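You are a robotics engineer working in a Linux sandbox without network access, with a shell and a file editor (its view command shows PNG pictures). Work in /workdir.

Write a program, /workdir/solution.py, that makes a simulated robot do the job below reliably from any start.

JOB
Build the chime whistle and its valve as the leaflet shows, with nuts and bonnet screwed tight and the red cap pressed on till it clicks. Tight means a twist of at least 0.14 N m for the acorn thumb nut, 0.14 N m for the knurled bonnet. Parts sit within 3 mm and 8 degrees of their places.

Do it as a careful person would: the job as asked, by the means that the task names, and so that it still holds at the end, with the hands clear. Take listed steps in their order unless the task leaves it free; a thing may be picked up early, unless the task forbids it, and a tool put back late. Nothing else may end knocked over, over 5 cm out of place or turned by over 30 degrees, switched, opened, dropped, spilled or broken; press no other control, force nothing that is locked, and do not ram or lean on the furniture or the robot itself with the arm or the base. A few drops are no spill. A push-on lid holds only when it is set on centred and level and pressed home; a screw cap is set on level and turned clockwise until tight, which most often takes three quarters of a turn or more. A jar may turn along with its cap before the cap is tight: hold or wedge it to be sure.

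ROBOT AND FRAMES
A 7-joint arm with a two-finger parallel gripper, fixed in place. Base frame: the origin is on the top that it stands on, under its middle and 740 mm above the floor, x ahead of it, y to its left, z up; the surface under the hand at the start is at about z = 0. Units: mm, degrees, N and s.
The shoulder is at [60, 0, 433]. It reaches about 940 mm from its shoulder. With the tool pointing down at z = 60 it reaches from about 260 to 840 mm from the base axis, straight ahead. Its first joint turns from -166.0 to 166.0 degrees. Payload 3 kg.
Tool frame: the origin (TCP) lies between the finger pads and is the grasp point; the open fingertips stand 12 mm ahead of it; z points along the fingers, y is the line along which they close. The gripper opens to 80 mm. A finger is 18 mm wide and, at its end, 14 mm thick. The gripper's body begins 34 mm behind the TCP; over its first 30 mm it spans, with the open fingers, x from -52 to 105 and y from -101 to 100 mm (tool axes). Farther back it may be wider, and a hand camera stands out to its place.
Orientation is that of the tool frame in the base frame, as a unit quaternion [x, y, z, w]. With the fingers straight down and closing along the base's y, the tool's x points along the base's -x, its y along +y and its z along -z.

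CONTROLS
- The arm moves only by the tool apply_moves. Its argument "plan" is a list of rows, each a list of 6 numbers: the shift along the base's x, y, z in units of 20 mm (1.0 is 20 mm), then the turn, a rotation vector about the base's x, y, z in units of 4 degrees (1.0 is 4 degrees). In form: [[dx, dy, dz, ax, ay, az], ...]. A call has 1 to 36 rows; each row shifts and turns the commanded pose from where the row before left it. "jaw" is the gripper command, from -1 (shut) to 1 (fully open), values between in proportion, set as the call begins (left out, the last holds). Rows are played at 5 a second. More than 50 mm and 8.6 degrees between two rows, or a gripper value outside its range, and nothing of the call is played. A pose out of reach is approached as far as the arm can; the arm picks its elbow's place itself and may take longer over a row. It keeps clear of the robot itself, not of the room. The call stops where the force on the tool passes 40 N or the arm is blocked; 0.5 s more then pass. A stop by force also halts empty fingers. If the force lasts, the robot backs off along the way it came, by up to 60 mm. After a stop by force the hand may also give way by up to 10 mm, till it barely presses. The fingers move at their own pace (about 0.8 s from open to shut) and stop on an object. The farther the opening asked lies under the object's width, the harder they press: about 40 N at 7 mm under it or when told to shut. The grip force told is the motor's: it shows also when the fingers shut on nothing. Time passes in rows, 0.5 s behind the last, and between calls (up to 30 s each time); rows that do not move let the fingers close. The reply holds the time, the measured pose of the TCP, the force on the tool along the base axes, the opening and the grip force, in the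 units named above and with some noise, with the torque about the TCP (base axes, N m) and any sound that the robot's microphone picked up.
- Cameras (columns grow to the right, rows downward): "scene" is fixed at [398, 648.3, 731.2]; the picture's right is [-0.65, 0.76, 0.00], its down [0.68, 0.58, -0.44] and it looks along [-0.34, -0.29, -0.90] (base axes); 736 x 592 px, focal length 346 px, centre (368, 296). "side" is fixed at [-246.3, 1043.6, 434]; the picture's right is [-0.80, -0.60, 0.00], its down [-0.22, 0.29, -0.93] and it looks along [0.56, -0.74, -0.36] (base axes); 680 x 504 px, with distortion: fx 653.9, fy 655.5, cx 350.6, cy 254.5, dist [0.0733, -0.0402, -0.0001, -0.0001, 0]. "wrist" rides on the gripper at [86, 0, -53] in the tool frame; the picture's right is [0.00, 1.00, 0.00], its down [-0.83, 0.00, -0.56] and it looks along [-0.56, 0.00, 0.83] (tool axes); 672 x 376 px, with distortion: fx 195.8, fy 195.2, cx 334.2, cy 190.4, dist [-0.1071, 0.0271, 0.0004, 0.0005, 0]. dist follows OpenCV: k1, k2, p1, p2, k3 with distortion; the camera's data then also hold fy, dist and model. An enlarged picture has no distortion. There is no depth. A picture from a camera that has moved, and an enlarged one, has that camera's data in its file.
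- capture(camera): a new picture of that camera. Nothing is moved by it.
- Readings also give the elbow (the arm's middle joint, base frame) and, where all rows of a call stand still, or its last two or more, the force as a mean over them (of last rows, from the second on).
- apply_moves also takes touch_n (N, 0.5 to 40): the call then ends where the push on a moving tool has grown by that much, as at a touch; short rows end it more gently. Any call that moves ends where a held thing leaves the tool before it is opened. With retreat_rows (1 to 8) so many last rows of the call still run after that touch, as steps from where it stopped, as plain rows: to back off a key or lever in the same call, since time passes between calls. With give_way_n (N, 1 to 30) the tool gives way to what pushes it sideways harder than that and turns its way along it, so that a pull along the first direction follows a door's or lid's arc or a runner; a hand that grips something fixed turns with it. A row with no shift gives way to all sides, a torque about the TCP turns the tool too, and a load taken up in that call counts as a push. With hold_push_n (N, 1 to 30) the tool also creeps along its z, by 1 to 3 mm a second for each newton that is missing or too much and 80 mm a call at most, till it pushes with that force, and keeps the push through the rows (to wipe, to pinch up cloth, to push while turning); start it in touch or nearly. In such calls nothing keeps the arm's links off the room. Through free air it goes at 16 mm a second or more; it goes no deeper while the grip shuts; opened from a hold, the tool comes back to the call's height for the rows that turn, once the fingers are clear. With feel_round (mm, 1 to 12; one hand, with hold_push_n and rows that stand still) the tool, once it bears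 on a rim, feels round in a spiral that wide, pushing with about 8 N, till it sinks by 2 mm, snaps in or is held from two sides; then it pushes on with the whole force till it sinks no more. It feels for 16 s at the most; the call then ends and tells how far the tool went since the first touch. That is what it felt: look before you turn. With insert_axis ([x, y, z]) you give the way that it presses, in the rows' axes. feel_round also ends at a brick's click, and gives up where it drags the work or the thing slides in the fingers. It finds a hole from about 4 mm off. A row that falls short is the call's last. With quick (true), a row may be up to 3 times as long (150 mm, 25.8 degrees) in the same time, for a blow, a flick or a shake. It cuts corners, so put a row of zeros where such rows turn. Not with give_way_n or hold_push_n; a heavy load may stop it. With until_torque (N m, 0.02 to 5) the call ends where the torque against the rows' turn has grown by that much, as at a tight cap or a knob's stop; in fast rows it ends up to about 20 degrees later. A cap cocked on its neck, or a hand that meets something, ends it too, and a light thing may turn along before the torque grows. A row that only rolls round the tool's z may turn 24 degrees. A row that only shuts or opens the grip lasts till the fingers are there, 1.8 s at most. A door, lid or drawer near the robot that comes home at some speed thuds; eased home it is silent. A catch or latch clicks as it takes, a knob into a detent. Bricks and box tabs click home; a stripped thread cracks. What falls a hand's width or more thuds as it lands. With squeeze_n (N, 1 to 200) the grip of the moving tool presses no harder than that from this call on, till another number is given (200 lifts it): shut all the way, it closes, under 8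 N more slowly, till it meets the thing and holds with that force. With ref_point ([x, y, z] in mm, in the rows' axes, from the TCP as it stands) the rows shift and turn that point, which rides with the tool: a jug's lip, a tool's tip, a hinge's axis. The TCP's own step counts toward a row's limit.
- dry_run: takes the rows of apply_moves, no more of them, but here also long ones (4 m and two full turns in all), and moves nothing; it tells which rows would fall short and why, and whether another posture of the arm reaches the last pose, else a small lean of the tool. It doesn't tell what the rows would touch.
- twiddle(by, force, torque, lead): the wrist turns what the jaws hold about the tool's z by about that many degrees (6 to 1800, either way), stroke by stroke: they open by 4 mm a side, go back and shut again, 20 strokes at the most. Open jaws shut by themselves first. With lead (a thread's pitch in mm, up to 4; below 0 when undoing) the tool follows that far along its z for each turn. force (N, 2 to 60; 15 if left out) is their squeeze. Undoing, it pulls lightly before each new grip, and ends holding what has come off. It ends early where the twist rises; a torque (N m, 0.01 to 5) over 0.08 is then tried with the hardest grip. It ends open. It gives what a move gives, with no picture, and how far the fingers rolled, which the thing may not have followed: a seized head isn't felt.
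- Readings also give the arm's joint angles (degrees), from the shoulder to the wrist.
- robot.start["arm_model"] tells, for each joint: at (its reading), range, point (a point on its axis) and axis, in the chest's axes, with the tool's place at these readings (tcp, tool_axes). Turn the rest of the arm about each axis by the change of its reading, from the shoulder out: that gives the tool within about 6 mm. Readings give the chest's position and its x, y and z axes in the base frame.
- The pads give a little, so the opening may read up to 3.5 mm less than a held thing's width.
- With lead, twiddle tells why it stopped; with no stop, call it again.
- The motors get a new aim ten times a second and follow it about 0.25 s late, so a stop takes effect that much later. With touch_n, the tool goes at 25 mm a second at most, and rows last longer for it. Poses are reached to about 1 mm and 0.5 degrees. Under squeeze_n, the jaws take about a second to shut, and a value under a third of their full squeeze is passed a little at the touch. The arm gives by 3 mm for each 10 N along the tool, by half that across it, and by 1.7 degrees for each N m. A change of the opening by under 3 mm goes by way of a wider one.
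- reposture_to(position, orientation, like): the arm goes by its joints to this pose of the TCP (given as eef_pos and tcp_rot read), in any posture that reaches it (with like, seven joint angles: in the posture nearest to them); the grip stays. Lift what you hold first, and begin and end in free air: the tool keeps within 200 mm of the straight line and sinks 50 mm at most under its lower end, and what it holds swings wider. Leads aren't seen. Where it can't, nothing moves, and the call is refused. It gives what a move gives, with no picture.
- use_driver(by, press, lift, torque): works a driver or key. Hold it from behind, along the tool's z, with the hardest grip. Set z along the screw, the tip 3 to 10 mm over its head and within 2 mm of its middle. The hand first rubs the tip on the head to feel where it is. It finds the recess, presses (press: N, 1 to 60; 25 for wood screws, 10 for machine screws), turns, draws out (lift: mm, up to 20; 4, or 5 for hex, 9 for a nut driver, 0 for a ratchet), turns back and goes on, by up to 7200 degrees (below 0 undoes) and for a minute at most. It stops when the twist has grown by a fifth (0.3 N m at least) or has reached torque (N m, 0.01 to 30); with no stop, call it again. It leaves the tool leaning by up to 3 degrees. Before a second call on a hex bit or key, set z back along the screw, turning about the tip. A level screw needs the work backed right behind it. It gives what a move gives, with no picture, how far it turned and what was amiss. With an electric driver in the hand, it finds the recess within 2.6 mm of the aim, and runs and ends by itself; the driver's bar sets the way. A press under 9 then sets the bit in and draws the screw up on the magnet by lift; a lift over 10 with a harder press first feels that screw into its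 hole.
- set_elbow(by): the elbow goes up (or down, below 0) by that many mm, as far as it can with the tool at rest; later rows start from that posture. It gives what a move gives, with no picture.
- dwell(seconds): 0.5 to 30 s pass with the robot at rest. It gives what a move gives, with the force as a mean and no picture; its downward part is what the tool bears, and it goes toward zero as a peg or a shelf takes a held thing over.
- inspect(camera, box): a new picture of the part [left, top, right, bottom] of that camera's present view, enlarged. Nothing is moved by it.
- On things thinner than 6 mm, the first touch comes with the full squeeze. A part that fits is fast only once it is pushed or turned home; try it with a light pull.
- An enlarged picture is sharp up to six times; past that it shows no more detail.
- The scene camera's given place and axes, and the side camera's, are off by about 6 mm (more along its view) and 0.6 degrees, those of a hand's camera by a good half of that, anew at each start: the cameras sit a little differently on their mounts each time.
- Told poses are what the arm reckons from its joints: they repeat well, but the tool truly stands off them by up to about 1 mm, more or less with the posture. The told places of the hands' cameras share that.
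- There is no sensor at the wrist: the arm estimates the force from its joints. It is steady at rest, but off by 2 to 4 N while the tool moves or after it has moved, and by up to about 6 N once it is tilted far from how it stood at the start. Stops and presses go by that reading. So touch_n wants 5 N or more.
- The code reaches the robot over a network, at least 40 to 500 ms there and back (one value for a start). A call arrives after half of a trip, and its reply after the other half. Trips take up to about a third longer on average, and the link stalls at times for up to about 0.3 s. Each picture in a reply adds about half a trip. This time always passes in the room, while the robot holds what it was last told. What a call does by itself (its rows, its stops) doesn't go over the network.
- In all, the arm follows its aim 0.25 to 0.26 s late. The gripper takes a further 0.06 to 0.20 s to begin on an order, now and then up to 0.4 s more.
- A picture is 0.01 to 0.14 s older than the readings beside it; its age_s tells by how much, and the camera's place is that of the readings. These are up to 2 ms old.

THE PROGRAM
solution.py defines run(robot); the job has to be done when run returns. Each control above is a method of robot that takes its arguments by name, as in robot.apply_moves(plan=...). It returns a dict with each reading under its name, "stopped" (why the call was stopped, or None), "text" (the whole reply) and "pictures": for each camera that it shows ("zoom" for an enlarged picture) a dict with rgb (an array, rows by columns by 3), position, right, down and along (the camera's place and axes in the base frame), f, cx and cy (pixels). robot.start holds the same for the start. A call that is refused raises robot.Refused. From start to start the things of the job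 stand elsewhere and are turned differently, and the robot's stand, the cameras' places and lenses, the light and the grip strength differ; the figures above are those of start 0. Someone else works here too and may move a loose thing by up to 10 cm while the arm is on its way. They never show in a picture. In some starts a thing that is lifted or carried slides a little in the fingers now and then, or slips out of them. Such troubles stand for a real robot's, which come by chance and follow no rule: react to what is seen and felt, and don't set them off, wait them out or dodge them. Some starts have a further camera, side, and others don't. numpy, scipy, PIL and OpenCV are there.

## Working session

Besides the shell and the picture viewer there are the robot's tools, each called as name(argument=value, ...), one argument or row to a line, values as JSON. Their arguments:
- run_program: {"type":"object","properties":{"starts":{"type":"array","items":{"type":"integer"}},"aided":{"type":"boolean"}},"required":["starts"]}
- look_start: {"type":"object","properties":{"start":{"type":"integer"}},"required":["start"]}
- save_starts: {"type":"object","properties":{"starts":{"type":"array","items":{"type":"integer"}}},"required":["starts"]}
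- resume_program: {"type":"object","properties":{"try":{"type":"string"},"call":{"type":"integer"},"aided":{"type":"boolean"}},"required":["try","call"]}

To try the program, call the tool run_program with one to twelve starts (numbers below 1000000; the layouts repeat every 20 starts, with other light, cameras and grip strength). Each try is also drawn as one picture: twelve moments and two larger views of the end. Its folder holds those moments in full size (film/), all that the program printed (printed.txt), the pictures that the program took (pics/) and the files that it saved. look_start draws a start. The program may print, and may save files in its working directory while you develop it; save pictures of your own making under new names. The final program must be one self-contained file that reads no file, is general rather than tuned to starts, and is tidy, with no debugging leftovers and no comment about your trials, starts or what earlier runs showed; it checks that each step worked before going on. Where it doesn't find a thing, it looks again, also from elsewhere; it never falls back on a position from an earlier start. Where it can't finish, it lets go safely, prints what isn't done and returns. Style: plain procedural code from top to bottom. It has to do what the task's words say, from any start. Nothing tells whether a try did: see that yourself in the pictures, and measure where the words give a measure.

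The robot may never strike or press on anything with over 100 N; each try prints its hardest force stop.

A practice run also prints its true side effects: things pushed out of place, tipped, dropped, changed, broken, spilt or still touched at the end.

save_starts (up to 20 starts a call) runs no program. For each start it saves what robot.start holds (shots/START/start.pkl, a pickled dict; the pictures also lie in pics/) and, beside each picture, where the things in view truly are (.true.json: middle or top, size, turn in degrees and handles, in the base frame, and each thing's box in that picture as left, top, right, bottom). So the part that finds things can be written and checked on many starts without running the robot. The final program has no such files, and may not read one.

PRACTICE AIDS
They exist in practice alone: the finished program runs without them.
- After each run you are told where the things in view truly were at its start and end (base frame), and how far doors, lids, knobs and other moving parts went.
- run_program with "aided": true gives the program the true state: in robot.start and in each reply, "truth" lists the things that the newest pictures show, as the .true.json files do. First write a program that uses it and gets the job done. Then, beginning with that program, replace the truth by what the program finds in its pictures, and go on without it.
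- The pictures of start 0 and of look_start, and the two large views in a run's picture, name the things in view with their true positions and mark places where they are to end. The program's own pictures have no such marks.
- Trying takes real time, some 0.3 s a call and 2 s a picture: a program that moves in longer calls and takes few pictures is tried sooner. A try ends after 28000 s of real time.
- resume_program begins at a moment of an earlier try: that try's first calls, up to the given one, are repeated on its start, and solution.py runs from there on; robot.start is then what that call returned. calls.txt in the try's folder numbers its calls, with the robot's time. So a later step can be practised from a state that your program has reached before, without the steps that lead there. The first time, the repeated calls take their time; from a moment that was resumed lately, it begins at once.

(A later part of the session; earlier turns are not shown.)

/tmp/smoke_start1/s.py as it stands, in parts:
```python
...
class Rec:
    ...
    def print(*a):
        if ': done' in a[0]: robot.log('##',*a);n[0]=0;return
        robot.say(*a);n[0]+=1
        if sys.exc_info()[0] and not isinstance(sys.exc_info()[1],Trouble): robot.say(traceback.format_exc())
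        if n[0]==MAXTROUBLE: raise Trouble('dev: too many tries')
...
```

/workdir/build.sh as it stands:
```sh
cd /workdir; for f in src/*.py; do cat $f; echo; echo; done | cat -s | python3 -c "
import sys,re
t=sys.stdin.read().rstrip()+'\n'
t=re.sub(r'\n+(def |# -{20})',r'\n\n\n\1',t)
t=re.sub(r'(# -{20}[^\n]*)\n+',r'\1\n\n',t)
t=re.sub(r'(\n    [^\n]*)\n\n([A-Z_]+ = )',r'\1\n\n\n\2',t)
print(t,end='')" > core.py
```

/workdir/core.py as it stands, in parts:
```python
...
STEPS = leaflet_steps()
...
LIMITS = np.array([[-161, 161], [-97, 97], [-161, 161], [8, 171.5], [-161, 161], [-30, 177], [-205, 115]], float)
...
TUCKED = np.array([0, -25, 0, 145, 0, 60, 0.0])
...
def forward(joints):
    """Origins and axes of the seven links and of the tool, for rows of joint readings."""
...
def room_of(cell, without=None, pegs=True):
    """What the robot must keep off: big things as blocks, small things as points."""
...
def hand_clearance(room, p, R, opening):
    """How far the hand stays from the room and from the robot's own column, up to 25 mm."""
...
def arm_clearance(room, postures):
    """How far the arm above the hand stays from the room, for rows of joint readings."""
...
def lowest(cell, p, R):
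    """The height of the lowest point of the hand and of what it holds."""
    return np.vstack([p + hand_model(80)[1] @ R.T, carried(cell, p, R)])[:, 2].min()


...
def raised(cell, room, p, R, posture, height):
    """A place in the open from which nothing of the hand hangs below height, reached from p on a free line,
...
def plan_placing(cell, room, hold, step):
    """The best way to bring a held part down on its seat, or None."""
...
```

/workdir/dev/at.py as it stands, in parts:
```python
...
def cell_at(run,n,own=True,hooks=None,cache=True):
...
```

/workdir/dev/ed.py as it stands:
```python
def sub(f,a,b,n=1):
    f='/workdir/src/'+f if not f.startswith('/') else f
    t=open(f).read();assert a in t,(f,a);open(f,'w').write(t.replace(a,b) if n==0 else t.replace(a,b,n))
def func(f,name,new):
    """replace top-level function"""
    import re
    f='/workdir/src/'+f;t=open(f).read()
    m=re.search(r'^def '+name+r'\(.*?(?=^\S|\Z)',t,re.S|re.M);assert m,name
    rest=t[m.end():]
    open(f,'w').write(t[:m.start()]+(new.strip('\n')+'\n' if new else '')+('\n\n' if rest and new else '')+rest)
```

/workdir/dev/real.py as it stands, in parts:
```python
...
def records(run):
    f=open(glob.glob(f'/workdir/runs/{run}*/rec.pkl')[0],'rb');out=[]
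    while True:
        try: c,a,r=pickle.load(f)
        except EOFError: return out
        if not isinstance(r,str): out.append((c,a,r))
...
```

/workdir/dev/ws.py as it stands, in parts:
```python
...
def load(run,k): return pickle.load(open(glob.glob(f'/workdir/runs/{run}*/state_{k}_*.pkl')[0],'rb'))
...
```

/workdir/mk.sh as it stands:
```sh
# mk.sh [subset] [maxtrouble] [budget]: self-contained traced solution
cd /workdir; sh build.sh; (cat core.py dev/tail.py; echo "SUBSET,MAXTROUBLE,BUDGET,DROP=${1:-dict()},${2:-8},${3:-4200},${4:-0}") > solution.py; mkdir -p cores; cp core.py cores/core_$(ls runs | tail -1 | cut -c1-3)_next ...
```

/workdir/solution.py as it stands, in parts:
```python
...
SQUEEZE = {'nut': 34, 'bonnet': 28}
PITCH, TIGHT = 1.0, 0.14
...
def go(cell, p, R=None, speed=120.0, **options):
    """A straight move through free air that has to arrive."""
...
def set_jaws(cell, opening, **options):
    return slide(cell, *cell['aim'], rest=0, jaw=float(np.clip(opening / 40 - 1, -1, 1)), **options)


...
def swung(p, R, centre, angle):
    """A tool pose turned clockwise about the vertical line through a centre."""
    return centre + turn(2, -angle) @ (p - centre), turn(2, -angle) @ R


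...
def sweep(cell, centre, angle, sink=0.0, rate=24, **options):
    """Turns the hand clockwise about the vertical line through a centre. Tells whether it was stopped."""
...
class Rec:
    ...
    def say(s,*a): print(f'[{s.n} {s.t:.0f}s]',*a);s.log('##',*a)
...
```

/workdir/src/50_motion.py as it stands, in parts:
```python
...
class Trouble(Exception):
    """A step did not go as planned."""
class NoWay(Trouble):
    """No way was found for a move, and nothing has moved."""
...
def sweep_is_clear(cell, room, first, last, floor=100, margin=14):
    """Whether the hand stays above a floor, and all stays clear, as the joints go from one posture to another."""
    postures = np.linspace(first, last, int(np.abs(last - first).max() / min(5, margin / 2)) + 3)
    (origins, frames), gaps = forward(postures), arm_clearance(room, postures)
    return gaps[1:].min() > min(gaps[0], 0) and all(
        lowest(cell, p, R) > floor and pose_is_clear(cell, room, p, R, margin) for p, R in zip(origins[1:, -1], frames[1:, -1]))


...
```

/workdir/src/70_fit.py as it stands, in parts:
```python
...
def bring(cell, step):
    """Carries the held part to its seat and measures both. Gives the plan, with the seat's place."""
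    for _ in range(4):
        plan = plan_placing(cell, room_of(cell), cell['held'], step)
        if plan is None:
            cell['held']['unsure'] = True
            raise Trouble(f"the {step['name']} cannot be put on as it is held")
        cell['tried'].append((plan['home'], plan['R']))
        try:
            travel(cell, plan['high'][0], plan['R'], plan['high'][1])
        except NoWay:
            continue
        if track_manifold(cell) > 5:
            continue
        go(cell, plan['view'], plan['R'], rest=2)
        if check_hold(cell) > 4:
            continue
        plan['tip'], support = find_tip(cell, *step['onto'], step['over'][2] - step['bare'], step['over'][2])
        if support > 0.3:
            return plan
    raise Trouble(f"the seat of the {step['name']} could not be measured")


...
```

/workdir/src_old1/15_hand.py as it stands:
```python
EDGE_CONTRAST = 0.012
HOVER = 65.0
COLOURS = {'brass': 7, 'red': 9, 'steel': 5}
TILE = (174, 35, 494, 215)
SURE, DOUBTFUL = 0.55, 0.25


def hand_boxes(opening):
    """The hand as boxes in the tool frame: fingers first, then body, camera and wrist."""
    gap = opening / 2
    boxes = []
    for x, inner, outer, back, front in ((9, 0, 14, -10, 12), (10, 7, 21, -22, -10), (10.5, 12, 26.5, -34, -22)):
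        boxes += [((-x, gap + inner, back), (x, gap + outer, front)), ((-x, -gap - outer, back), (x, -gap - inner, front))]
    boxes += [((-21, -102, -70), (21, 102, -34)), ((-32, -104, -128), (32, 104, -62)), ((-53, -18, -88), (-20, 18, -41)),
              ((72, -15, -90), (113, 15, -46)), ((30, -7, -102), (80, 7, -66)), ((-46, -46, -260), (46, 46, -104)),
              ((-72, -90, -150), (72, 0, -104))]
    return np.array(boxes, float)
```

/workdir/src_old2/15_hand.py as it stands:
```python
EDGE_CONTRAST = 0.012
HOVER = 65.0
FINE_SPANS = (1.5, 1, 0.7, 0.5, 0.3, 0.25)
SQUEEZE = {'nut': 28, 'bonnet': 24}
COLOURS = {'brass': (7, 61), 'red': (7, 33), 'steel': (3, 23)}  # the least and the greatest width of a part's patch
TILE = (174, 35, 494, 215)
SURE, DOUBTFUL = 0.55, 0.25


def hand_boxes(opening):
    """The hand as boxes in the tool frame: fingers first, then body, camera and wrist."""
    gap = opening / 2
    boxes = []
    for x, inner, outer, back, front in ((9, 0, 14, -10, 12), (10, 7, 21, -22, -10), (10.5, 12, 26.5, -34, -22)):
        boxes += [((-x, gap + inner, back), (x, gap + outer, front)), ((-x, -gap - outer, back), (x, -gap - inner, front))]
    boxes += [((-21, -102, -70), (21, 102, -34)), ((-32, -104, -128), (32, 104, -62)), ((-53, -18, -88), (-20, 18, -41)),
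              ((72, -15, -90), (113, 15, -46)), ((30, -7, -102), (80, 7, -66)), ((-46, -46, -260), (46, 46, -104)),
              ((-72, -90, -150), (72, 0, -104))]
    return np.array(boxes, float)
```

```bash
cd /workdir; grep -l twiddle runs/*/calls.txt | head -20; ls runs/031_start308*/ | head -30; grep -h -B1 -A2 twiddle runs/*/trace.txt runs/*/printed.txt 2>/dev/null | cut -c1-330 | head -40; grep -n twiddle -r src_old1 src_old2 dev | head
```

```text
runs/003_start0/calls.txt
runs/010_start32/calls.txt
runs/012_start32/calls.txt
runs/014_start32/calls.txt
runs/015_start52/calls.txt
runs/016_start32/calls.txt
runs/017_start32/calls.txt
calls.txt
film
film.png
pics
printed.txt
rec.pkl
solution.py
state_0_77.pkl
state_10_372.pkl
state_1_115.pkl
state_2_148.pkl
state_3_173.pkl
state_4_195.pkl
state_5_219.pkl
state_6_243.pkl
state_7_265.pkl
state_8_288.pkl
state_9_311.pkl
trace.txt
111 twiddle {'by': 720, 'force': 25, 'torque': 0.2, 'lead': 1.0} -> {'time': 203.1, 'stopped': None, 'eef_pos': [492.0, -28.9, 121.7], 'force': [-0.8, 0.0, -1.1], 'wrist_torque': [0.08, -0.13, -0.11], 'opening': 30.8, 'grasp_force': 0.1, 'joint angles': [10.3, 23.3, -9.7, 146.7, 23.8, 11.1, -23.5]}
    TEXT ] | fingers rolled: 720.0 | strokes: 5
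## tw [492.0, -28.9, 121.7] 203.1 ]
--
strokes: 5 -23.5
112 twiddle {'by': 720, 'force': 25, 'torque': 0.2, 'lead': 1.0} -> {'time': 253.3, 'stopped': None, 'eef_pos': [491.5, -29.1, 118.9], 'force': [-1.1, -1.5, -0.2], 'wrist_torque': [0.17, -0.27, -0.07], 'opening': 30.8, 'grasp_force': 0.0, 'joint angles': [1.3, 23.3, -3.1, 147.2, 12.0, 9.7, -14.6]}
    TEXT ] | fingers rolled: 720.0 | strokes: 6
## tw [491.5, -29.1, 118.9] 253.3 ]
--
strokes: 6 -14.6
113 twiddle {'by': 720, 'force': 25, 'torque': 0.2, 'lead': 1.0} -> {'time': 302.8, 'stopped': None, 'eef_pos': [491.3, -29.0, 118.5], 'force': [-0.6, -1.5, -0.1], 'wrist_torque': [0.2, -0.13, 0.11], 'opening': 30.7, 'grasp_force': 0.1, 'joint angles': [-2.1, 23.3, -0.6, 147.3, 8.5, 9.3, -11.9]}
    TEXT ] | fingers rolled: 720.0 | strokes: 6
## tw [491.3, -29.0, 118.5] 302.8 ]
--
114 apply_moves {'plan': '2x[ 0.   0.   2.5 -1.1  0.3 -0. ]'} -> {'time': 304.0, 'stopped': None, 'eef_pos': [491.8, -28.9, 121.2], 'force': [-0.7, -2.0, 0.0], 'wrist_torque': [0.22, -0.13, 0.06], 'opening': 30.7, 'grasp_force': 0.1, 'joint angles': [0.6, 22.8, -3.0, 147.3, 7.0, 10.2, -10.0]}
115 twiddle {'by': 360, 'force': 15, 'torque': 0.2, 'lead': 1.0} -> {'time': 335.9, 'stopped': None, 'eef_pos': [491.5, -28.9, 121.0], 'force': [-0.9, -1.1, 0.1], 'wrist_torque': [0.19, -0.24, 0.04], 'opening': 30.5, 'grasp_force': 0.0, 'joint angles': [-1.4, 22.8, -1.5, 147.4, 6.0, 9.9, -9.3]}
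    TEXT ] | fingers rolled: 360.0 | strokes: 4
## {'by': 360, 'force': 15, 'torque': 0.2, 'lead': 1.0} az -179.3 [491.5 -28.9 121. ] F [-0.9, -1.1, 0.1] T 0.04 o 30.5 q57 [6.0, -9.3] t 335.9 None []
##     ] | fingers rolled: 360.0 | strokes: 4 ['elbow', 'chest position', 'chest axes', 'fingers rolled', 'strokes']
116 twiddle {'by': 60, 'force': 15, 'torque': 0.3, 'lead': 1.0} -> {'time': 343.4, 'stopped': None, 'eef_pos': [491.3, -28.4, 121.2], 'force': [-1.3, -1.2, -0.1], 'wrist_torque': [0.28, -0.23, 0.09], 'opening': 31.1, 'grasp_force': 0.0, 'joint angles': [12.8, 23.6, -11.6, 146.6, 24.8, 11.3, 37.1]}
    TEXT ] | fingers rolled: 60.0 | strokes: 1
## {'by': 60, 'force': 15, 'torque': 0.3, 'lead': 1.0} az 120.7 [491.3 -28.4 121.2] F [-1.3, -1.2, -0.1] T 0.09 o 31.1 q57 [24.8, 37.1] t 343.4 None []
##     ] | fingers rolled: 60.0 | strokes: 1 ['elbow', 'chest position', 'chest axes', 'fingers rolled', 'strokes']
117 twiddle {'by': 60, 'force': 15, 'torque': 0.6, 'lead': 1.0} -> {'time': 350.3, 'stopped': None, 'eef_pos': [491.6, -29.0, 121.1], 'force': [-1.3, -1.2, -2.2], 'wrist_torque': [0.32, -0.26, 0.08], 'opening': 31.0, 'grasp_force': 0.1, 'joint angles': [25.8, 25.7, -21.9, 144.9, 40.9, 14.5, 85.2]}
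    TEXT ] | fingers rolled: 60.0 | strokes: 1
## {'by': 60, 'force': 15, 'torque': 0.6, 'lead': 1.0} az 60.7 [491.6 -29.  121.1] F [-1.3, -1.2, -2.2] T 0.08 o 31.0 q57 [40.9, 85.2] t 350.3 None []
--
## start az -73.1 [357.3  94.6  85.6] F [1.4, -0.9, 2.0] T 0.15 o 35.8 q57 [-3.2, -86.9] t 149.1 None [[360.0, -280.0]]
101 twiddle {'by': 90, 'force': 15, 'torque': 0.2, 'lead': 1.5} -> {'time': 164.4, 'stopped': 'the twist at the wrist rose to the torque asked for', 'eef_pos': [355.0, 95.1, 84.7], 'force': [-0.3, 2.4, -1.3], 'wrist_torque': [-0.05, -0.11, 0.19], 'opening': 40.0, 'grasp_force': 0.0, 'joint angles': [16.8, 25.1, 4.1, 164.8, 11.5,
    TEXT ] | fingers rolled: 60.0 | strokes: 2 | stopped: the twist at the wrist rose to the torque asked for
## {'by': 90, 'force': 15, 'torque': 0.2, 'lead': 1.5} az -113.1 [355.   95.1  84.7] F [-0.3, 2.4, -1.3] T 0.19 o 40.0 q57 [11.5, -57.7] t 164.4 the twist at the wrist rose to the torque asked for []
--
102 apply_moves {'plan': '6x[ 2.3 -0.2  0.   0.5 -0.3 39.9]'} -> {'time': 166.4, 'stopped': None, 'eef_pos': [357.6, 95.4, 84.4], 'force': [1.4, 0.6, 2.1], 'wrist_torque': [0.01, 0.01, 0.09], 'opening': 40.0, 'grasp_force': 0.1, 'joint angles': [18.7, 25.2, -2.8, 164.7, -7.4, -10.0, -83.4]}
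103 twiddle {'by': 90, 'force': 15, 'torque': 0.2, 'lead': 1.5} -> {'time': 181.3, 'stopped': 'the twist at the wrist rose to the torque asked for', 'eef_pos': [354.2, 94.7, 83.6], 'force': [1.2, 0.9, -0.9], 'wrist_torque': [0.06, 0.15, 0.33], 'opening': 40.4, 'grasp_force': 0.1, 'joint angles': [17.3, 25.4, 2.5, 165.0, 7.5, -10
    TEXT ] | fingers rolled: 59.0 | strokes: 2 | stopped: the twist at the wrist rose to the torque asked for
## {'by': 90, 'force': 15, 'torque': 0.2, 'lead': 1.5} az -112.8 [354.2  94.7  83.6] F [1.2, 0.9, -0.9] T 0.33 o 40.4 q57 [7.5, -55.0] t 181.3 the twist at the wrist rose to the torque asked for []
--
104 apply_moves {'plan': '6x[ 3.1  0.2  0.   0.4 -0.4 39.6]'} -> {'time': 183.2, 'stopped': None, 'eef_pos': [357.5, 94.5, 84.1], 'force': [0.7, -0.9, 0.2], 'wrist_torque': [0.11, -0.02, 0.17], 'opening': 40.4, 'grasp_force': 0.1, 'joint angles': [18.8, 25.6, -4.1, 164.7, -11.2, -10.9, -80.7]}
105 twiddle {'by': 90, 'force': 15, 'torque': 0.2, 'lead': 1.5} -> {'time': 198.2, 'stopped': 'the twist at the wrist rose to the torque asked for', 'eef_pos': [353.2, 94.1, 82.9], 'force': [1.5, 0.1, -1.4], 'wrist_torque': [0.14, 0.1, 0.1], 'opening': 40.8, 'grasp_force': 0.1, 'joint angles': [16.6, 25.6, 1.8, 165.3, 3.3, -11.0
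    TEXT ] | fingers rolled: 60.0 | strokes: 2 | stopped: the twist at the wrist rose to the torque asked forgrep: dev/__pycache__/exp.cpython-313.pyc: binary file matches
```

```bash
cd /workdir; cat > /tmp/b4.py <<'E'
from at import *
for run in ('029_start243','028_start239','029_start257'):
    R=records(run)
    last=None
    for n,(c,a,r) in enumerate(R):
        if 'truth' in r and last is None:
            T=r['truth'];T=T['things'] if isinstance(T,dict) else T
            for t in T:
                if 'nut' in t['name'] and t['centre'][2]>100: print(n,t);last=1;break
    print([ (c,'truth' in r) for c,a,r in R[400:410]])
E
dev/py /tmp/b4.py; cat src/15_hand.py
```

```text
263 {'name': 'acorn thumb nut', 'centre': [383.0, 96.0, 128.0], 'size': [20.0, 20.0, 25.0], 'yaw': 137.0, 'tilt': 0, 'foot_top_z': [115.0, 140.0]}
[('apply_moves', True), ('apply_moves', True), ('apply_moves', True), ('apply_moves', True), ('apply_moves', True), ('apply_moves', True), ('apply_moves', True), ('apply_moves', True), ('apply_moves', True), ('apply_moves', True)]
290 {'name': 'acorn thumb nut', 'centre': [368.0, 177.0, 128.0], 'size': [20.0, 20.0, 25.0], 'yaw': -104.0, 'tilt': 0, 'foot_top_z': [116.0, 141.0]}
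[('apply_moves', True), ('apply_moves', True), ('apply_moves', True), ('apply_moves', True), ('apply_moves', True), ('apply_moves', True), ('apply_moves', True), ('apply_moves', True), ('apply_moves', True), ('apply_moves', True)]
266 {'name': 'acorn thumb nut', 'centre': [478.0, 89.0, 193.0], 'size': [20.0, 20.0, 25.0], 'yaw': 61.0, 'tilt': 0, 'foot_top_z': [180.0, 205.0]}
[('apply_moves', True), ('apply_moves', True), ('apply_moves', True), ('apply_moves', True), ('apply_moves', True), ('apply_moves', True), ('apply_moves', True), ('reposture_to', True), ('inspect', True), ('inspect', True)]
EDGE_CONTRAST = 0.012
HOVER = 65.0
FINE_SPANS = (1.5, 1, 0.7, 0.5, 0.3, 0.25)
FEELERS = np.array([(0, 0, 0), (1.6, 0, 0), (-1.6, 0, 0), (0, 1.3, 0), (0, -1.3, 0), (3.2, 0, 0), (-3.2, 0, 0),
                    (2, 1.5, 0), (-2, -1.5, 0), (2, -1.5, 0), (-2, 1.5, 0)])  # where to feel for a hole: along and across the view
WIDE_SPANS = (5, 3.5, 2.5, 1.7, 1.2, 0.8, 0.5, 0.4)
SQUEEZE = {'nut': 34, 'bonnet': 28}
PITCH, TIGHT = 1.0, 0.14
COLOURS = {'brass': (7, 61), 'red': (7, 33), 'steel': (3, 23)}  # the least and the greatest width of a part's patch
TILE = (174, 35, 494, 215)
CLEAR, SURE, DOUBTFUL = 0.61, 0.55, 0.25  # merits of a fit


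def hand_boxes(opening):
    """The hand as boxes in the tool frame: fingers first, then body, camera and wrist."""
    gap = opening / 2
    boxes = []
    for x, inner, outer, back, front in ((9, 0, 14, -10, 12), (10, 7, 21, -22, -10), (10.5, 12, 26.5, -34, -22)):
        boxes += [((-x, gap + inner, back), (x, gap + outer, front)), ((-x, -gap - outer, back), (x, -gap - inner, front))]
    boxes += [((-21, -102, -70), (21, 102, -34)), ((-32, -104, -128), (32, 104, -62)), ((-53, -18, -88), (-20, 18, -41)),
              ((72, -15, -90), (113, 15, -46)), ((30, -7, -102), (80, 7, -66)), ((-46, -46, -260), (46, 46, -104)),
              ((-32, -90, -148), (32, 0, -104))]
    return np.array(boxes, float)
```

```bash
cd /workdir; for r in 014 015 016 017 018; do for d in runs/${r}_*; do echo "== $d $(wc -l < $d/printed.txt)"; done; done; cut -c1-170 runs/017_start32/printed.txt | head -60; ls dev
```

```text
== runs/014_start32 24
== runs/015_start52 36
== runs/016_start32 26
== runs/017_start32 4
== runs/018_start0 1
== runs/018_start1 1
== runs/018_start10 1
== runs/018_start11 1
== runs/018_start2 1
== runs/018_start3 1
== runs/018_start4 1
== runs/018_start5 1
== runs/018_start6 1
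== runs/018_start7 1
== runs/018_start8 1
== runs/018_start9 1
0 [(0.2, 0), (0.16, 0), (0.12, 1), (0.16, 0), (0.12, 0), (0.08, 0), (0.04, 1), (0.08, 1), (0.12, 0), (0.08, 1), (0.12, 0), (0.08, 1), (0.12, 0), (0.08, 1)]
1 [(0.35, 0), (0.31, 0), (0.27, 1), (0.31, 0), (0.27, 1), (0.31, 0), (0.27, 1), (0.31, 0), (0.27, 1), (0.31, 0), (0.27, 1), (0.31, 0), (0.27, 0), (0.23, 1)]
0 [(0.2, 0), (0.16, 0), (0.12, 0), (0.08, 0), (0.04, 1), (0.08, 1), (0.12, 0), (0.08, 0), (0.04, 1), (0.08, 0), (0.04, 1), (0.08, 1), (0.12, 1), (0.16, 0)]
1 [(0.35, 1), (0.39, 0), (0.35, 0), (0.31, 0), (0.27, 1), (0.31, 1), (0.35, 0), (0.31, 1), (0.35, 0), (0.31, 1), (0.35, 0), (0.31, 0), (0.27, 1), (0.31, 0)]
__pycache__
a1.py
a2.py
a3.py
aid.py
allconf.py
at.py
b1.py
base.py
c1.py
c2.py
c3.py
c4.py
c5.py
c6.py
c7.py
c8.py
cf.py
conf.py
dik.py
dv.py
ed.py
end.py
ends.py
exp.py
exp2.py
furn.pkl
furn.py
kin.py
lf.py
mc.py
mc2.py
mm.sh
mock.py
pics.py
pl.py
py
real.py
reconf.py
rect.py
reg.py
rp.py
rs.py
seen.py
smoke.py
st.py
steel.py
steel2.py
steel3.py
steel4.py
steel5.py
steel6.py
steel7.py
t1.py
t2.py
t3.py
t4.py
tail.py
tq.py
tr.py
tv.sh
why.py
ws.py
yaw.py
```

```bash
cd /workdir; cat dev/exp2.py | cut -c1-220; cat dev/tq.py | head -30; for d in 014_start32 015_start52 016_start32; do echo == $d; cut -c1-200 runs/$d/printed.txt; done; sed -n '/practice\|# ---- exp/,$p' runs/017_start32/solution.py | tail -40 | cut -c1-200
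```

```text
# ---- twist against squeeze (practice only)
SQUEEZE.update(nut=9,bonnet=9)
_send=send
LAST={}
def send(cell,control,**a):
    r=_send(cell,control,**a)
    if 'eef_pos' in r: LAST['r']=r
    return r
def yaw_now():
    r=LAST['r'];T=[t for t in r.get('truth',[]) if ('nut' in t['name'] or 'bonnet' in t['name']) and np.linalg.norm((np.array(t['centre'])-r['eef_pos'])[:2])<12]
    M=[t['yaw'] for t in r.get('truth',[]) if 'manifold' in t['name']]
    return (T[0]['yaw'] if T else None, M[0] if M else None)
def resists(cell,step,plan):
    say=cell['robot'].say;c=plan['centre']
    def back():
        set_jaws(cell,plan['opening'],squeeze_n=200);p,R=cell['aim'];P,S=plan['pose']
        a=spin_of(S@R.T)[2]%360
        if 20<a<330: sweep(cell,c,-a)
        go(cell,P,S,rest=0)
    say('start',yaw_now())
    for S in (9,13,17,21,26,33,200):
        s1=sweep(cell,c,45,rate=3,jaw=-1,squeeze_n=S);g=LAST['r']['grasp_force'];y1=yaw_now();res=[];ops=[]
        for k in range(4):
            t=LAST['r']['wrist_torque'][2];ops.append(cell['opening']);set_jaws(cell,plan['opening'],squeeze_n=200);res.append(round(t-LAST['r']['wrist_torque'][2],2))
            if k<3: sweep(cell,c,8,rate=4,jaw=-1,squeeze_n=S)
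        y2=yaw_now();back()
        s2=sweep(cell,c,min(plan['span'],200),jaw=-1,squeeze_n=S);y3=yaw_now();back()
        say('S',S,'g',g,'slow',y1,y2,'res',res,'open',ops,'fast',y3,'STOP'*s1,'STOPF'*s2,LAST['r'].get('heard') or '')
    return True
import sys;sys.path.insert(0,'/workdir/dev')
from real import *
for run in sys.argv[1:]:
    R=records(run);line=[];tot=0;print(run);prev=None;last=-9
    for n,(c,a,r) in enumerate(R):
        if c=='apply_moves' and 'until_torque' in a:
            if n-last>4 and line: print('  ',' '.join(line),'| total',round(tot));line=[];tot=0
            last=n;P=np.array(a['plan']);want=-P[:,5].sum()*4
            Rr=Rotation.from_quat(r['tcp_rot']).as_matrix();t=want/2-spin_of(Rr@(turn(2,-want/2)@prev).T)[2];tot+=t
            if not line: line.append(f"[{n} z{r['eef_pos'][2]:.0f} tilt{np.degrees(np.arccos(-Rr[2,2])):.0f} span{want:.0f}]")
            line.append((f"{t:.0f}{'!' if r['stopped'] else ''}"+('H' if a['until_torque']>.3 else '')+f"({r['wrist_torque'][2]:.2f})"))
        if 'tcp_rot' in r: prev=Rotation.from_quat(r['tcp_rot']).as_matrix()
    print('  ',' '.join(line),'| total',round(tot))
== 014_start32
{'by': 360, 'force': 15, 'torque': 0.2, 'lead': 1.0} az -179.3 [491.5 -28.9 121. ] F [-0.9, -1.1, 0.1] T 0.04 o 30.5 q57 [6.0, -9.3] t 335.9 None []
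    ] | fingers rolled: 360.0 | strokes: 4 ['elbow', 'chest position', 'chest axes', 'fingers rolled', 'strokes']
{'by': 60, 'force': 15, 'torque': 0.3, 'lead': 1.0} az 120.7 [491.3 -28.4 121.2] F [-1.3, -1.2, -0.1] T 0.09 o 31.1 q57 [24.8, 37.1] t 343.4 None []
    ] | fingers rolled: 60.0 | strokes: 1 ['elbow', 'chest position', 'chest axes', 'fingers rolled', 'strokes']
{'by': 60, 'force': 15, 'torque': 0.6, 'lead': 1.0} az 60.7 [491.6 -29.  121.1] F [-1.3, -1.2, -2.2] T 0.08 o 31.0 q57 [40.9, 85.2] t 350.3 None []
    ] | fingers rolled: 60.0 | strokes: 1 ['elbow', 'chest position', 'chest axes', 'fingers rolled', 'strokes']
free az -118.8 [491.3 -28.6 121.3] F [0.0, -0.5, -0.5] T 0.04 o 31.0 q57 [-16.3, -52.7] t 356.2 None [[230.0, -190.0]]
0.15 az -120.4 [491.6 -28.9 121.5] F [-1.0, -1.1, 0.7] T 0.02 o 18.8 q57 [-15.7, -51.7] t 358.7 stopped in row 2: the torque grew by the amount asked; the commanded pose is now the measured one [[230.
open az -119.7 [491.6 -28.9 121.4] F [-0.1, 0.2, -0.2] T 0.01 o 29.8 q57 [-15.9, -52.1] t 359.9 None [[230.0, -190.0]]
free az -118.3 [491.1 -28.7 120.1] F [-0.2, -1.6, -0.3] T 0.03 o 29.8 q57 [-17.1, -52.7] t 364.2 None [[230.0, -190.0]]
0.2 az -122.1 [491.3 -29.2 120.1] F [-1.0, -1.7, 1.2] T -0.06 o 19.0 q57 [-16.0, -49.6] t 366.6 stopped in row 3: the torque grew by the amount asked; the commanded pose is now the measured one [[230.
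open az -122.1 [491.3 -29.2 120.1] F [-0.9, -1.6, 0.3] T 0.0 o 29.9 q57 [-16.0, -49.7] t 367.8 None [[230.0, -200.0]]
free az -119.1 [491.4 -28.5 120.8] F [-1.0, -0.9, 0.7] T 0.06 o 29.9 q57 [-16.8, -52.2] t 372.0 None [[230.0, -190.0]]
0.25 az -178.9 [491.4 -29.  121.1] F [-0.6, -1.2, -0.8] T 0.1 o 19.1 q57 [2.9, -7.1] t 377.6 None [[170.0, -250.0]]
open az -179.4 [491.4 -29.  121.1] F [-0.8, -1.5, -0.5] T 0.01 o 30.1 q57 [3.1, -6.8] t 378.9 None [[170.0, -250.0]]
free az -119.1 [491.5 -29.1 120.8] F [-1.4, -0.6, -0.6] T 0.04 o 30.1 q57 [-17.6, -51.5] t 381.7 None [[230.0, -190.0]]
0.3 az -129.1 [491.5 -28.8 120.8] F [-1.1, -0.8, -0.2] T -0.03 o 19.2 q57 [-14.4, -43.9] t 384.3 stopped in row 3: the torque grew by the amount asked; the commanded pose is now the measured one [[220
open az -129.1 [491.5 -28.8 120.8] F [-0.5, -0.9, -0.6] T 0.04 o 30.1 q57 [-14.4, -43.9] t 385.5 None [[220.0, -200.0]]
free az -118.7 [491.7 -29.1 120.4] F [-0.2, -0.4, -0.8] T 0.14 o 30.1 q57 [-18.3, -51.5] t 389.6 None [[230.0, -190.0]]
0.4 az -178.9 [491.9 -29.  121.2] F [0.6, 0.8, -0.7] T 0.16 o 19.0 q57 [2.1, -6.6] t 394.8 None [[170.0, -250.0]]
open az -178.9 [491.9 -29.  121.2] F [-0.3, -1.1, 0.5] T 0.14 o 30.0 q57 [2.2, -6.6] t 396.5 None [[170.0, -250.0]]
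free az -118.8 [491.7 -28.9 120.9] F [-1.0, -0.9, 0.1] T 0.01 o 30.0 q57 [-18.5, -51.3] t 399.4 None [[230.0, -190.0]]
0.5 az -178.9 [491.4 -29.  120.7] F [-0.5, -0.5, 0.3] T 0.19 o 19.2 q57 [1.8, -6.4] t 404.9 None [[170.0, -250.0]]
open az -179.0 [491.4 -29.  120.6] F [-0.7, 0.0, -0.5] T 0.16 o 30.2 q57 [1.9, -6.3] t 406.3 None [[170.0, -250.0]]
== 015_start52
start az -73.1 [357.3  94.6  85.6] F [1.4, -0.9, 2.0] T 0.15 o 35.8 q57 [-3.2, -86.9] t 149.1 None [[360.0, -280.0]]
{'by': 90, 'force': 15, 'torque': 0.2, 'lead': 1.5} az -113.1 [355.   95.1  84.7] F [-0.3, 2.4, -1.3] T 0.19 o 40.0 q57 [11.5, -57.7] t 164.4 the twist at the wrist rose to the torque asked for []
    ] | fingers rolled: 60.0 | strokes: 2 | stopped: the twist at the wrist rose to the torque asked for ['elbow', 'chest position', 'chest axes', 'fingers rolled', 'strokes']
{'by': 90, 'force': 15, 'torque': 0.2, 'lead': 1.5} az -112.8 [354.2  94.7  83.6] F [1.2, 0.9, -0.9] T 0.33 o 40.4 q57 [7.5, -55.0] t 181.3 the twist at the wrist rose to the torque asked for []
    ] | fingers rolled: 59.0 | strokes: 2 | stopped: the twist at the wrist rose to the torque asked for ['elbow', 'chest position', 'chest axes', 'fingers rolled', 'strokes']
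{'by': 90, 'force': 15, 'torque': 0.2, 'lead': 1.5} az -112.2 [353.2  94.1  82.9] F [1.5, 0.1, -1.4] T 0.1 o 40.8 q57 [3.3, -52.8] t 198.2 the twist at the wrist rose to the torque asked for []
    ] | fingers rolled: 60.0 | strokes: 2 | stopped: the twist at the wrist rose to the torque asked for ['elbow', 'chest position', 'chest axes', 'fingers rolled', 'strokes']
{'by': 90, 'force': 15, 'torque': 0.2, 'lead': 1.5} az -113.3 [351.7  93.4  81.6] F [0.6, 0.1, 1.3] T 0.16 o 40.0 q57 [1.4, -49.8] t 214.8 the twist at the wrist rose to the torque asked for []
    ] | fingers rolled: 60.0 | strokes: 2 | stopped: the twist at the wrist rose to the torque asked for ['elbow', 'chest position', 'chest axes', 'fingers rolled', 'strokes']
{'by': 90, 'force': 15, 'torque': 0.2, 'lead': 1.5} az -113.0 [351.5  93.5  81.3] F [0.7, 0.2, 0.3] T -0.01 o 40.0 q57 [-1.5, -47.9] t 232.0 the twist at the wrist rose to the torque asked for []
    ] | fingers rolled: 60.0 | strokes: 2 | stopped: the twist at the wrist rose to the torque asked for ['elbow', 'chest position', 'chest axes', 'fingers rolled', 'strokes']
{'by': 90, 'force': 15, 'torque': 0.2, 'lead': 1.5} az -112.6 [349.9  93.2  80.8] F [1.4, 0.7, 0.4] T 0.1 o 40.0 q57 [-4.0, -46.3] t 248.6 the twist at the wrist rose to the torque asked for []
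    ] | fingers rolled: 60.0 | strokes: 2 | stopped: the twist at the wrist rose to the torque asked for ['elbow', 'chest position', 'chest axes', 'fingers rolled', 'strokes']
{'by': 90, 'force': 15, 'torque': 0.2, 'lead': 1.5} az -110.9 [349.2  91.7  80.6] F [1.0, -0.3, 0.1] T 0.06 o 40.0 q57 [-6.9, -46.0] t 265.7 the twist at the wrist rose to the torque asked for []
    ] | fingers rolled: 59.0 | strokes: 2 | stopped: the twist at the wrist rose to the torque asked for ['elbow', 'chest position', 'chest axes', 'fingers rolled', 'strokes']
{'by': 90, 'force': 15, 'torque': 0.2, 'lead': 1.5} az -111.5 [348.9  92.2  80.1] F [0.5, 0.0, -1.2] T -0.02 o 39.1 q57 [-8.1, -44.1] t 282.9 the twist at the wrist rose to the torque asked for []
    ] | fingers rolled: 60.0 | strokes: 2 | stopped: the twist at the wrist rose to the torque asked for ['elbow', 'chest position', 'chest axes', 'fingers rolled', 'strokes']
{'by': 90, 'force': 15, 'torque': 0.2, 'lead': 1.5} az -112.0 [348.4  92.3  79.1] F [2.5, -0.1, 0.6] T 0.2 o 39.1 q57 [-9.6, -42.5] t 299.4 the twist at the wrist rose to the torque asked for []
    ] | fingers rolled: 60.0 | strokes: 2 | stopped: the twist at the wrist rose to the torque asked for ['elbow', 'chest position', 'chest axes', 'fingers rolled', 'strokes']
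{'by': 90, 'force': 15, 'torque': 0.2, 'lead': 1.5} az -112.8 [348.4  93.2  78.6] F [1.3, -0.5, -0.7] T 0.1 o 39.1 q57 [-10.3, -40.7] t 316.6 the twist at the wrist rose to the torque asked for []
    ] | fingers rolled: 60.0 | strokes: 2 | stopped: the twist at the wrist rose to the torque asked for ['elbow', 'chest position', 'chest axes', 'fingers rolled', 'strokes']
{'by': 90, 'force': 15, 'torque': 0.2, 'lead': 1.5} az -112.2 [348.   92.4  78.2] F [1.3, -0.2, 0.5] T 0.07 o 39.1 q57 [-12.1, -40.2] t 333.9 the twist at the wrist rose to the torque asked for []
    ] | fingers rolled: 60.0 | strokes: 2 | stopped: the twist at the wrist rose to the torque asked for ['elbow', 'chest position', 'chest axes', 'fingers rolled', 'strokes']
{'by': 90, 'force': 15, 'torque': 0.2, 'lead': 1.5} az -113.0 [347.4  93.4  77.5] F [1.4, -0.7, 1.2] T 0.11 o 39.1 q57 [-13.2, -38.8] t 351.1 the twist at the wrist rose to the torque asked for []
    ] | fingers rolled: 60.0 | strokes: 2 | stopped: the twist at the wrist rose to the torque asked for ['elbow', 'chest position', 'chest axes', 'fingers rolled', 'strokes']
Traceback (most recent call last):
  File "solution.py", line 23, in run
    go(cell,p*[1,1,0]+UP*cell['p'][2],R)
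    ~~^^^^^^^^^^^^^^^^^^^^^^^^^^^^^^^^^^
  File "/workdir/core.py", line 643, in go
    raise Trouble(f"a move fell short ({reply['stopped']})")
core.Trouble: a move fell short (None)
== 016_start32
   NUT [([491.0, -29.0, 118.0], -69.0)]
[{'name': 'acorn thumb nut', 'centre': [491.0, -29.0, 118.0], 'size': [20.0, 20.0, 25.0], 'yaw': -69.0, 'tilt': 0, 'foot_top_z': [106.0, 131.0]}]
{'by': 90, 'force': 8, 'torque': 0.2, 'lead': 1.0} az 91.0 [491.8 -30.9 120.1] F [-1.2, -1.6, -0.5] T 0.11 o 31.2 q57 [34.7, 59.1] t 313.7 None []
    ] | fingers rolled: 90.0 | strokes: 2
   NUT [([491.0, -29.0, 118.0], -74.0)]
{'by': 90, 'force': 15, 'torque': 0.2, 'lead': 1.0} az 91.0 [491.4 -29.2 119.8] F [-0.3, -0.7, -0.9] T 0.11 o 30.4 q57 [34.6, 59.5] t 326.6 None []
    ] | fingers rolled: 90.0 | strokes: 2
   NUT [([491.0, -29.0, 118.0], -80.0)]
{'by': 90, 'force': 25, 'torque': 0.2, 'lead': 1.0} az 150.3 [491.2 -28.7 119.8] F [-0.9, -1.1, -0.7] T 0.09 o 31.0 q57 [16.2, 13.9] t 344.0 the twist at the wrist rose to the torque asked for []
    ] | fingers rolled: 13.0 | strokes: 2 | stopped: the twist at the wrist rose to the torque asked for
   NUT [([491.0, -29.0, 118.0], -86.0)]
{'by': 90, 'force': 40, 'torque': 0.2, 'lead': 1.0} az 156.2 [491.2 -28.7 119.8] F [-1.0, -0.9, 0.1] T 0.07 o 30.7 q57 [14.0, 9.6] t 360.0 the twist at the wrist rose to the torque asked for []
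    ] | fingers rolled: 18.0 | strokes: 2 | stopped: the twist at the wrist rose to the torque asked for
   NUT [([491.0, -29.0, 118.0], -87.0)]
{'by': 90, 'force': 60, 'torque': 0.2, 'lead': 1.0} az 159.8 [492.  -28.6 120.2] F [-0.9, -1.5, -1.1] T 0.05 o 30.6 q57 [12.4, 7.2] t 378.8 the twist at the wrist rose to the torque asked for []
    ] | fingers rolled: 39.0 | strokes: 2 | stopped: the twist at the wrist rose to the torque asked for
   NUT [([491.0, -29.0, 118.0], -88.0)]
{'by': 90, 'force': 60, 'torque': 0.2, 'lead': 1.0} az 90.6 [491.7 -28.  119.8] F [-0.7, -1.2, -0.9] T 0.09 o 31.3 q57 [33.5, 60.9] t 389.7 None []
    ] | fingers rolled: 90.0 | strokes: 2
   NUT [([491.0, -29.0, 118.0], -91.0)]
0 az -179.0 [490.7 -28.6 119.7] F [-3.1, 3.3, -1.0] T 0.1 o 19.3 q57 [4.6, -8.4] t 398.1 None [[170.0, -250.0]]
   NUT [([491.0, -29.0, 118.0], -91.0)]
1 az -179.0 [491.2 -28.6 119.6] F [-1.9, 1.7, -0.3] T 0.23 o 19.3 q57 [4.0, -8.0] t 405.5 None [[170.0, -250.0]]
   NUT [([491.0, -29.0, 118.0], -93.0)]
2 az -178.9 [491.4 -28.5 119.5] F [-3.3, 2.1, 0.3] T 0.11 o 19.3 q57 [3.1, -7.3] t 413.6 None [[170.0, -250.0]]
   NUT [([491.0, -29.0, 118.0], -94.0)]
```

```bash
cd /workdir; grep -l "slow (" runs/*/printed.txt; grep -h "slow (\|start (" runs/*/printed.txt | cut -c1-230 | head -50; cat runs/017_start32/solution.py | tail -25 | cut -c1-200
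```

```text
runs/025_start102/printed.txt
[193 374s] start (116.0, -42.0)
[208 403s] S 9 g 7.4 slow (115.0, -42.0) (115.0, -42.0) res [0.05, 0.02, 0.06, 0.01] open [19.2, 19.6, 19.6, 19.2] fast (113.0, -42.0)   
[223 432s] S 13 g 11.4 slow (113.0, -42.0) (113.0, -42.0) res [0.04, 0.01, -0.01, 0.01] open [19.2, 19.2, 19.6, 19.2] fast (109.0, -42.0)   
[238 460s] S 17 g 15.2 slow (109.0, -42.0) (109.0, -42.0) res [0.08, 0.07, 0.0, 0.0] open [18.9, 19.2, 19.2, 19.2] fast (108.0, -42.0)   
[253 488s] S 21 g 18.2 slow (107.0, -42.0) (107.0, -42.0) res [0.09, 0.15, 0.06, -0.01] open [18.9, 19.2, 19.2, 19.2] fast (106.0, -43.0)   
[268 514s] S 26 g 22.2 slow (105.0, -43.0) (104.0, -43.0) res [0.12, 0.11, 0.09, -0.04] open [18.9, 18.9, 19.2, 19.2] fast (103.0, -42.0)  STOPF 
[283 541s] S 33 g 29.9 slow (102.0, -42.0) (101.0, -42.0) res [0.15, 0.12, 0.13, 0.19] open [18.5, 18.9, 18.9, 18.9] fast (100.0, -42.0)   
[298 567s] S 200 g 38.1 slow (99.0, -42.0) (98.0, -42.0) res [0.05, 0.07, 0.35, 0.25] open [18.5, 18.5, 18.5, 18.9] fast (97.0, -42.0)   
import sys; sys.path.insert(0,'/workdir/dev')
from exp import *
def run(robot):
        cell=restore(robot,'008_start32','nut_on',113)
        R=tool_frame(heading(cell['R'][:,0]));p=cell['p']+UP*1.5
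        go(cell,p,R)
        for grip in (0,1,0,1):
            th=.2 if not grip else .35;log=[]
            go(cell,p,R);roll(cell,-130)
            for k in range(14):
                if cell['joints'][6]>60: set_jaws(cell,30);go(cell,p,R);roll(cell,-130)
                if cell['opening']>25:
                    roll(cell,6)
                if grip: set_jaws(cell,0)
                r=roll(cell,48,rate=8,until_torque=th);log.append((round(th,2),int(bool(r['stopped']))))
                th=max(.03,th+(.04 if r['stopped'] else -.04))
                if grip: set_jaws(cell,30)
            say(grip,log)
```

```bash
cd /workdir; cat > /tmp/a.py <<'E'
from at import *
c=cell_at('031_start300',484)
c['tried']=[]
step=STEPS[13]
room=room_of(c)
plan=plan_placing(c,room,c['held'],step)
pickle.dump((c,plan),open('/tmp/c300.pkl','wb'))
def why(first,last):
    postures=np.linspace(first,last,40);(o,f),g=forward(postures),arm_clearance(room,postures)
    return 'arm %.0f'%g.min(),'low %.0f'%min(lowest(c,p,R) for p,R in zip(o[:,-1],f[:,-1])),'hand %.0f'%min(hand_clearance(room,p,R,12) for p,R in zip(o[:,-1],f[:,-1]))
for h in (110,180,250,330):
    first=raised(c,room,c['p'],c['R'],c['joints'],h)[1];last=raised(c,room,plan['high'][0],plan['R'],plan['high'][1],h)[1]
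    for shares in ((),(0.5,),(0.1,0.9),(0,1)):
        stops = [first] + [TUCKED + (first + share * (last - first)) * [1, 0, 0, 0, 0, 0, 1] for share in shares] + [last]
        print(h,shares,[why(a,b) for a,b in zip(stops,stops[1:])])
print(forward(last)[0].round(),plan['R'].round(2))
E
dev/py /tmp/a.py
```

```text
110 () [('arm 15', 'low -37', 'hand -53')]
110 (0.5,) [('arm 72', 'low 110', 'hand 25'), ('arm 97', 'low 60', 'hand 25')]
110 (0.1, 0.9) [('arm 72', 'low 110', 'hand 14'), ('arm 143', 'low 412', 'hand 25'), ('arm 95', 'low 68', 'hand 25')]
110 (0, 1) [('arm 72', 'low 110', 'hand 9'), ('arm 143', 'low 412', 'hand 25'), ('arm 97', 'low 69', 'hand 25')]
180 () [('arm -10', 'low -44', 'hand -82')]
180 (0.5,) [('arm 109', 'low 161', 'hand 25'), ('arm 96', 'low 69', 'hand 25')]
180 (0.1, 0.9) [('arm 109', 'low 161', 'hand 25'), ('arm 143', 'low 412', 'hand 25'), ('arm 96', 'low 79', 'hand 25')]
180 (0, 1) [('arm 109', 'low 161', 'hand 25'), ('arm 143', 'low 412', 'hand 25'), ('arm 96', 'low 80', 'hand 25')]
250 () [('arm -35', 'low -39', 'hand -85')]
250 (0.5,) [('arm 141', 'low 170', 'hand 25'), ('arm 92', 'low 79', 'hand 25')]
250 (0.1, 0.9) [('arm 141', 'low 170', 'hand 25'), ('arm 143', 'low 412', 'hand 25'), ('arm 92', 'low 87', 'hand 25')]
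250 (0, 1) [('arm 141', 'low 170', 'hand 25'), ('arm 143', 'low 412', 'hand 25'), ('arm 92', 'low 89', 'hand 25')]
330 () [('arm -44', 'low -39', 'hand -84')]
330 (0.5,) [('arm 139', 'low 191', 'hand 25'), ('arm 83', 'low 92', 'hand 25')]
330 (0.1, 0.9) [('arm 164', 'low 191', 'hand 25'), ('arm 143', 'low 412', 'hand 25'), ('arm 83', 'low 98', 'hand 25')]
330 (0, 1) [('arm 164', 'low 191', 'hand 25'), ('arm 143', 'low 412', 'hand 25'), ('arm 83', 'low 99', 'hand 25')]
[[  60.    0.  433.]
 [  60.    0.  433.]
 [ -35. -289.  520.]
 [  44. -314.  523.]
 [ 293.  -25.  429.]
 [ 293.  -25.  429.]
 [ 372.  -24.  390.]
 [ 366.  183.  383.]] [[-0.    1.   -0.03]
 [ 0.03  0.03  1.  ]
 [ 1.    0.   -0.03]]
```

```bash
cd /workdir; cat > /tmp/e.py <<'E'
from ed import *
func('50_motion.py','route','''def leg(cell, room, first, last, detours):
    """A clear way by the joints on from one posture to another, if need be by one of some detours; or None."""
    stops = (first + last) / 2 + np.random.default_rng(0).normal(size=(detours, 7)) * [15, 25, 20, 20, 20, 25, 15]
    ways = [[last]] + [[stop, last] for stop in stops.clip(LIMITS[:, 0] + 8, LIMITS[:, 1] - 8)]
    return next((way for way in ways if all(sweep_is_clear(cell, room, a, b) for a, b in zip([first] + way, way))), None)


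def route(cell, room, p, R, posture):
    """A way by the joints from a place above the hand to one above a pose: both places and the postures on it."""
    for lifted, detours in ((raised, 0), (freed, 0), (freed, 40)):
        starts, ends = ([found for height in (110, 180, 250, 330) if (found := lifted(cell, room, *pose, height))]
                        for pose in ((cell['p'], cell['R'], cell['joints']), (p, R, posture)))
        for shares in [(0, 1)] if detours else [(), (0.5,), (0.1, 0.9), (0, 1)]:
            for k in range(max(len(starts), len(ends)) if starts and ends else 0):
                (start, first), (end, last) = starts[min(k, len(starts) - 1)], ends[min(k, len(ends) - 1)]
                stops = [first]
                for stop in [TUCKED + (first + share * (last - first)) * [1, 0, 0, 0, 0, 0, 1] for share in shares] + [last]:
                    way = stops and leg(cell, room, stops[-1], stop, detours)
                    stops = way and stops + way
                if stops:
                    return start, end, stops[start is not None:] + [posture] * (end is None)
    raise NoWay('no free way there')
''')
sub('70_fit.py','''    raise Trouble(f"the seat of the {step['name']} could not be measured")''','''    cell['held']['unsure'] = True
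    raise Trouble(f"the seat of the {step['name']} could not be reached and measured")''')
E
cat dev/ed.py; dev/py /tmp/e.py; sh build.sh; cat > /tmp/a.py <<'E'
from at import *
c,plan=pickle.load(open('/tmp/c300.pkl','rb'))
t=time.time()
s,e,st=route(c,room_of(c),plan['high'][0],plan['R'],plan['high'][1]);print(s,e,np.round(st),time.time()-t)
E
dev/py /tmp/a.py
```

```text
def sub(f,a,b,n=1):
    f='/workdir/src/'+f if not f.startswith('/') else f
    t=open(f).read();assert a in t,(f,a);open(f,'w').write(t.replace(a,b) if n==0 else t.replace(a,b,n))
def func(f,name,new):
    """replace top-level function"""
    import re
    f='/workdir/src/'+f;t=open(f).read()
    m=re.search(r'^def '+name+r'\(.*?(?=^\S|\Z)',t,re.S|re.M);assert m,name
    rest=t[m.end():]
    open(f,'w').write(t[:m.start()]+(new.strip('\n')+'\n' if new else '')+('\n\n' if rest and new else '')+rest)
[305.9  144.9  124.78] [365.55 182.96 223.23] [[ 95. -21. -41. 144.  20. -22.  90.]
 [ 80. -25.   0. 145.   0.  60.  93.]
 [-92. -25.   0. 145.   0.  60.  44.]
 [-78.  27.  71. 157.  -3.  35.  27.]
 [-92.  76.  61. 161.  19.  30.  44.]] 1.3668866157531738
```

```bash
cd /workdir; cat > dev/exp3.py <<'E'

# ---- torque test variants (practice only)
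_stroke=stroke
VAR=[(25,5,0,0),(45,5,0,0),(48,8,0,0),(48,8,1,0),(60,12,0,0),(25,5,0,1),(25,5,1,0)]
def trials(cell,step,plan,reps,tag):
    rng=np.random.default_rng(1);out={}
    for rep in range(reps):
        for v in VAR:
            angle,rate,full,pre=v;S=200 if full else SQUEEZE[step['name']]
            ph=rng.uniform(0,min(30,max(plan['span']-angle,0)))
            go(cell,*swung(*plan['pose'],plan['centre'],ph),rest=0)
            if pre: set_jaws(cell,0,squeeze_n=S)
            st=sweep(cell,plan['centre'],min(angle,plan['span']),rate=rate,until_torque=TIGHT,**({} if pre else dict(jaw=-1,squeeze_n=S)))
            t=LAST[0]['text']
            out[v]=out.get(v,'')+('.' if not st else 'F' if 'passed its limit' in t else t.split('stopped in row ')[1].split(':')[0][-1])
            set_jaws(cell,plan['opening'],squeeze_n=200)
    go(cell,*plan['pose'],rest=0)
    cell['robot'].say(tag,step['name'],'tilt',round(np.degrees(np.arccos(-plan['pose'][1][2,2]))),' '.join(out.values()))
_send=send;LAST=[None]
def send(cell,control,**a):
    LAST[0]=_send(cell,control,**a);return LAST[0]
def stroke(cell,step,plan,angle):
    if 'seen' not in plan:
        plan['seen']=1;trials(cell,step,plan,3,'free')
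        cell['built'][-1]['foot'][2]-=0
        plan['skip']=2
    if plan['skip']>0: plan['skip']-=1;return
    _stroke(cell,step,plan,angle)
def resists(cell,step,plan):
    trials(cell,step,plan,7,'tight');return True
E
sh mk.sh "{s:[1,4,7,10,12,13,14] for s in (308,301,303,215)}" 6 1800 0; cat dev/exp3.py >> solution.py; python3 -c "import ast;ast.parse(open('/workdir/solution.py').read())"
```

```text
(no output)
```

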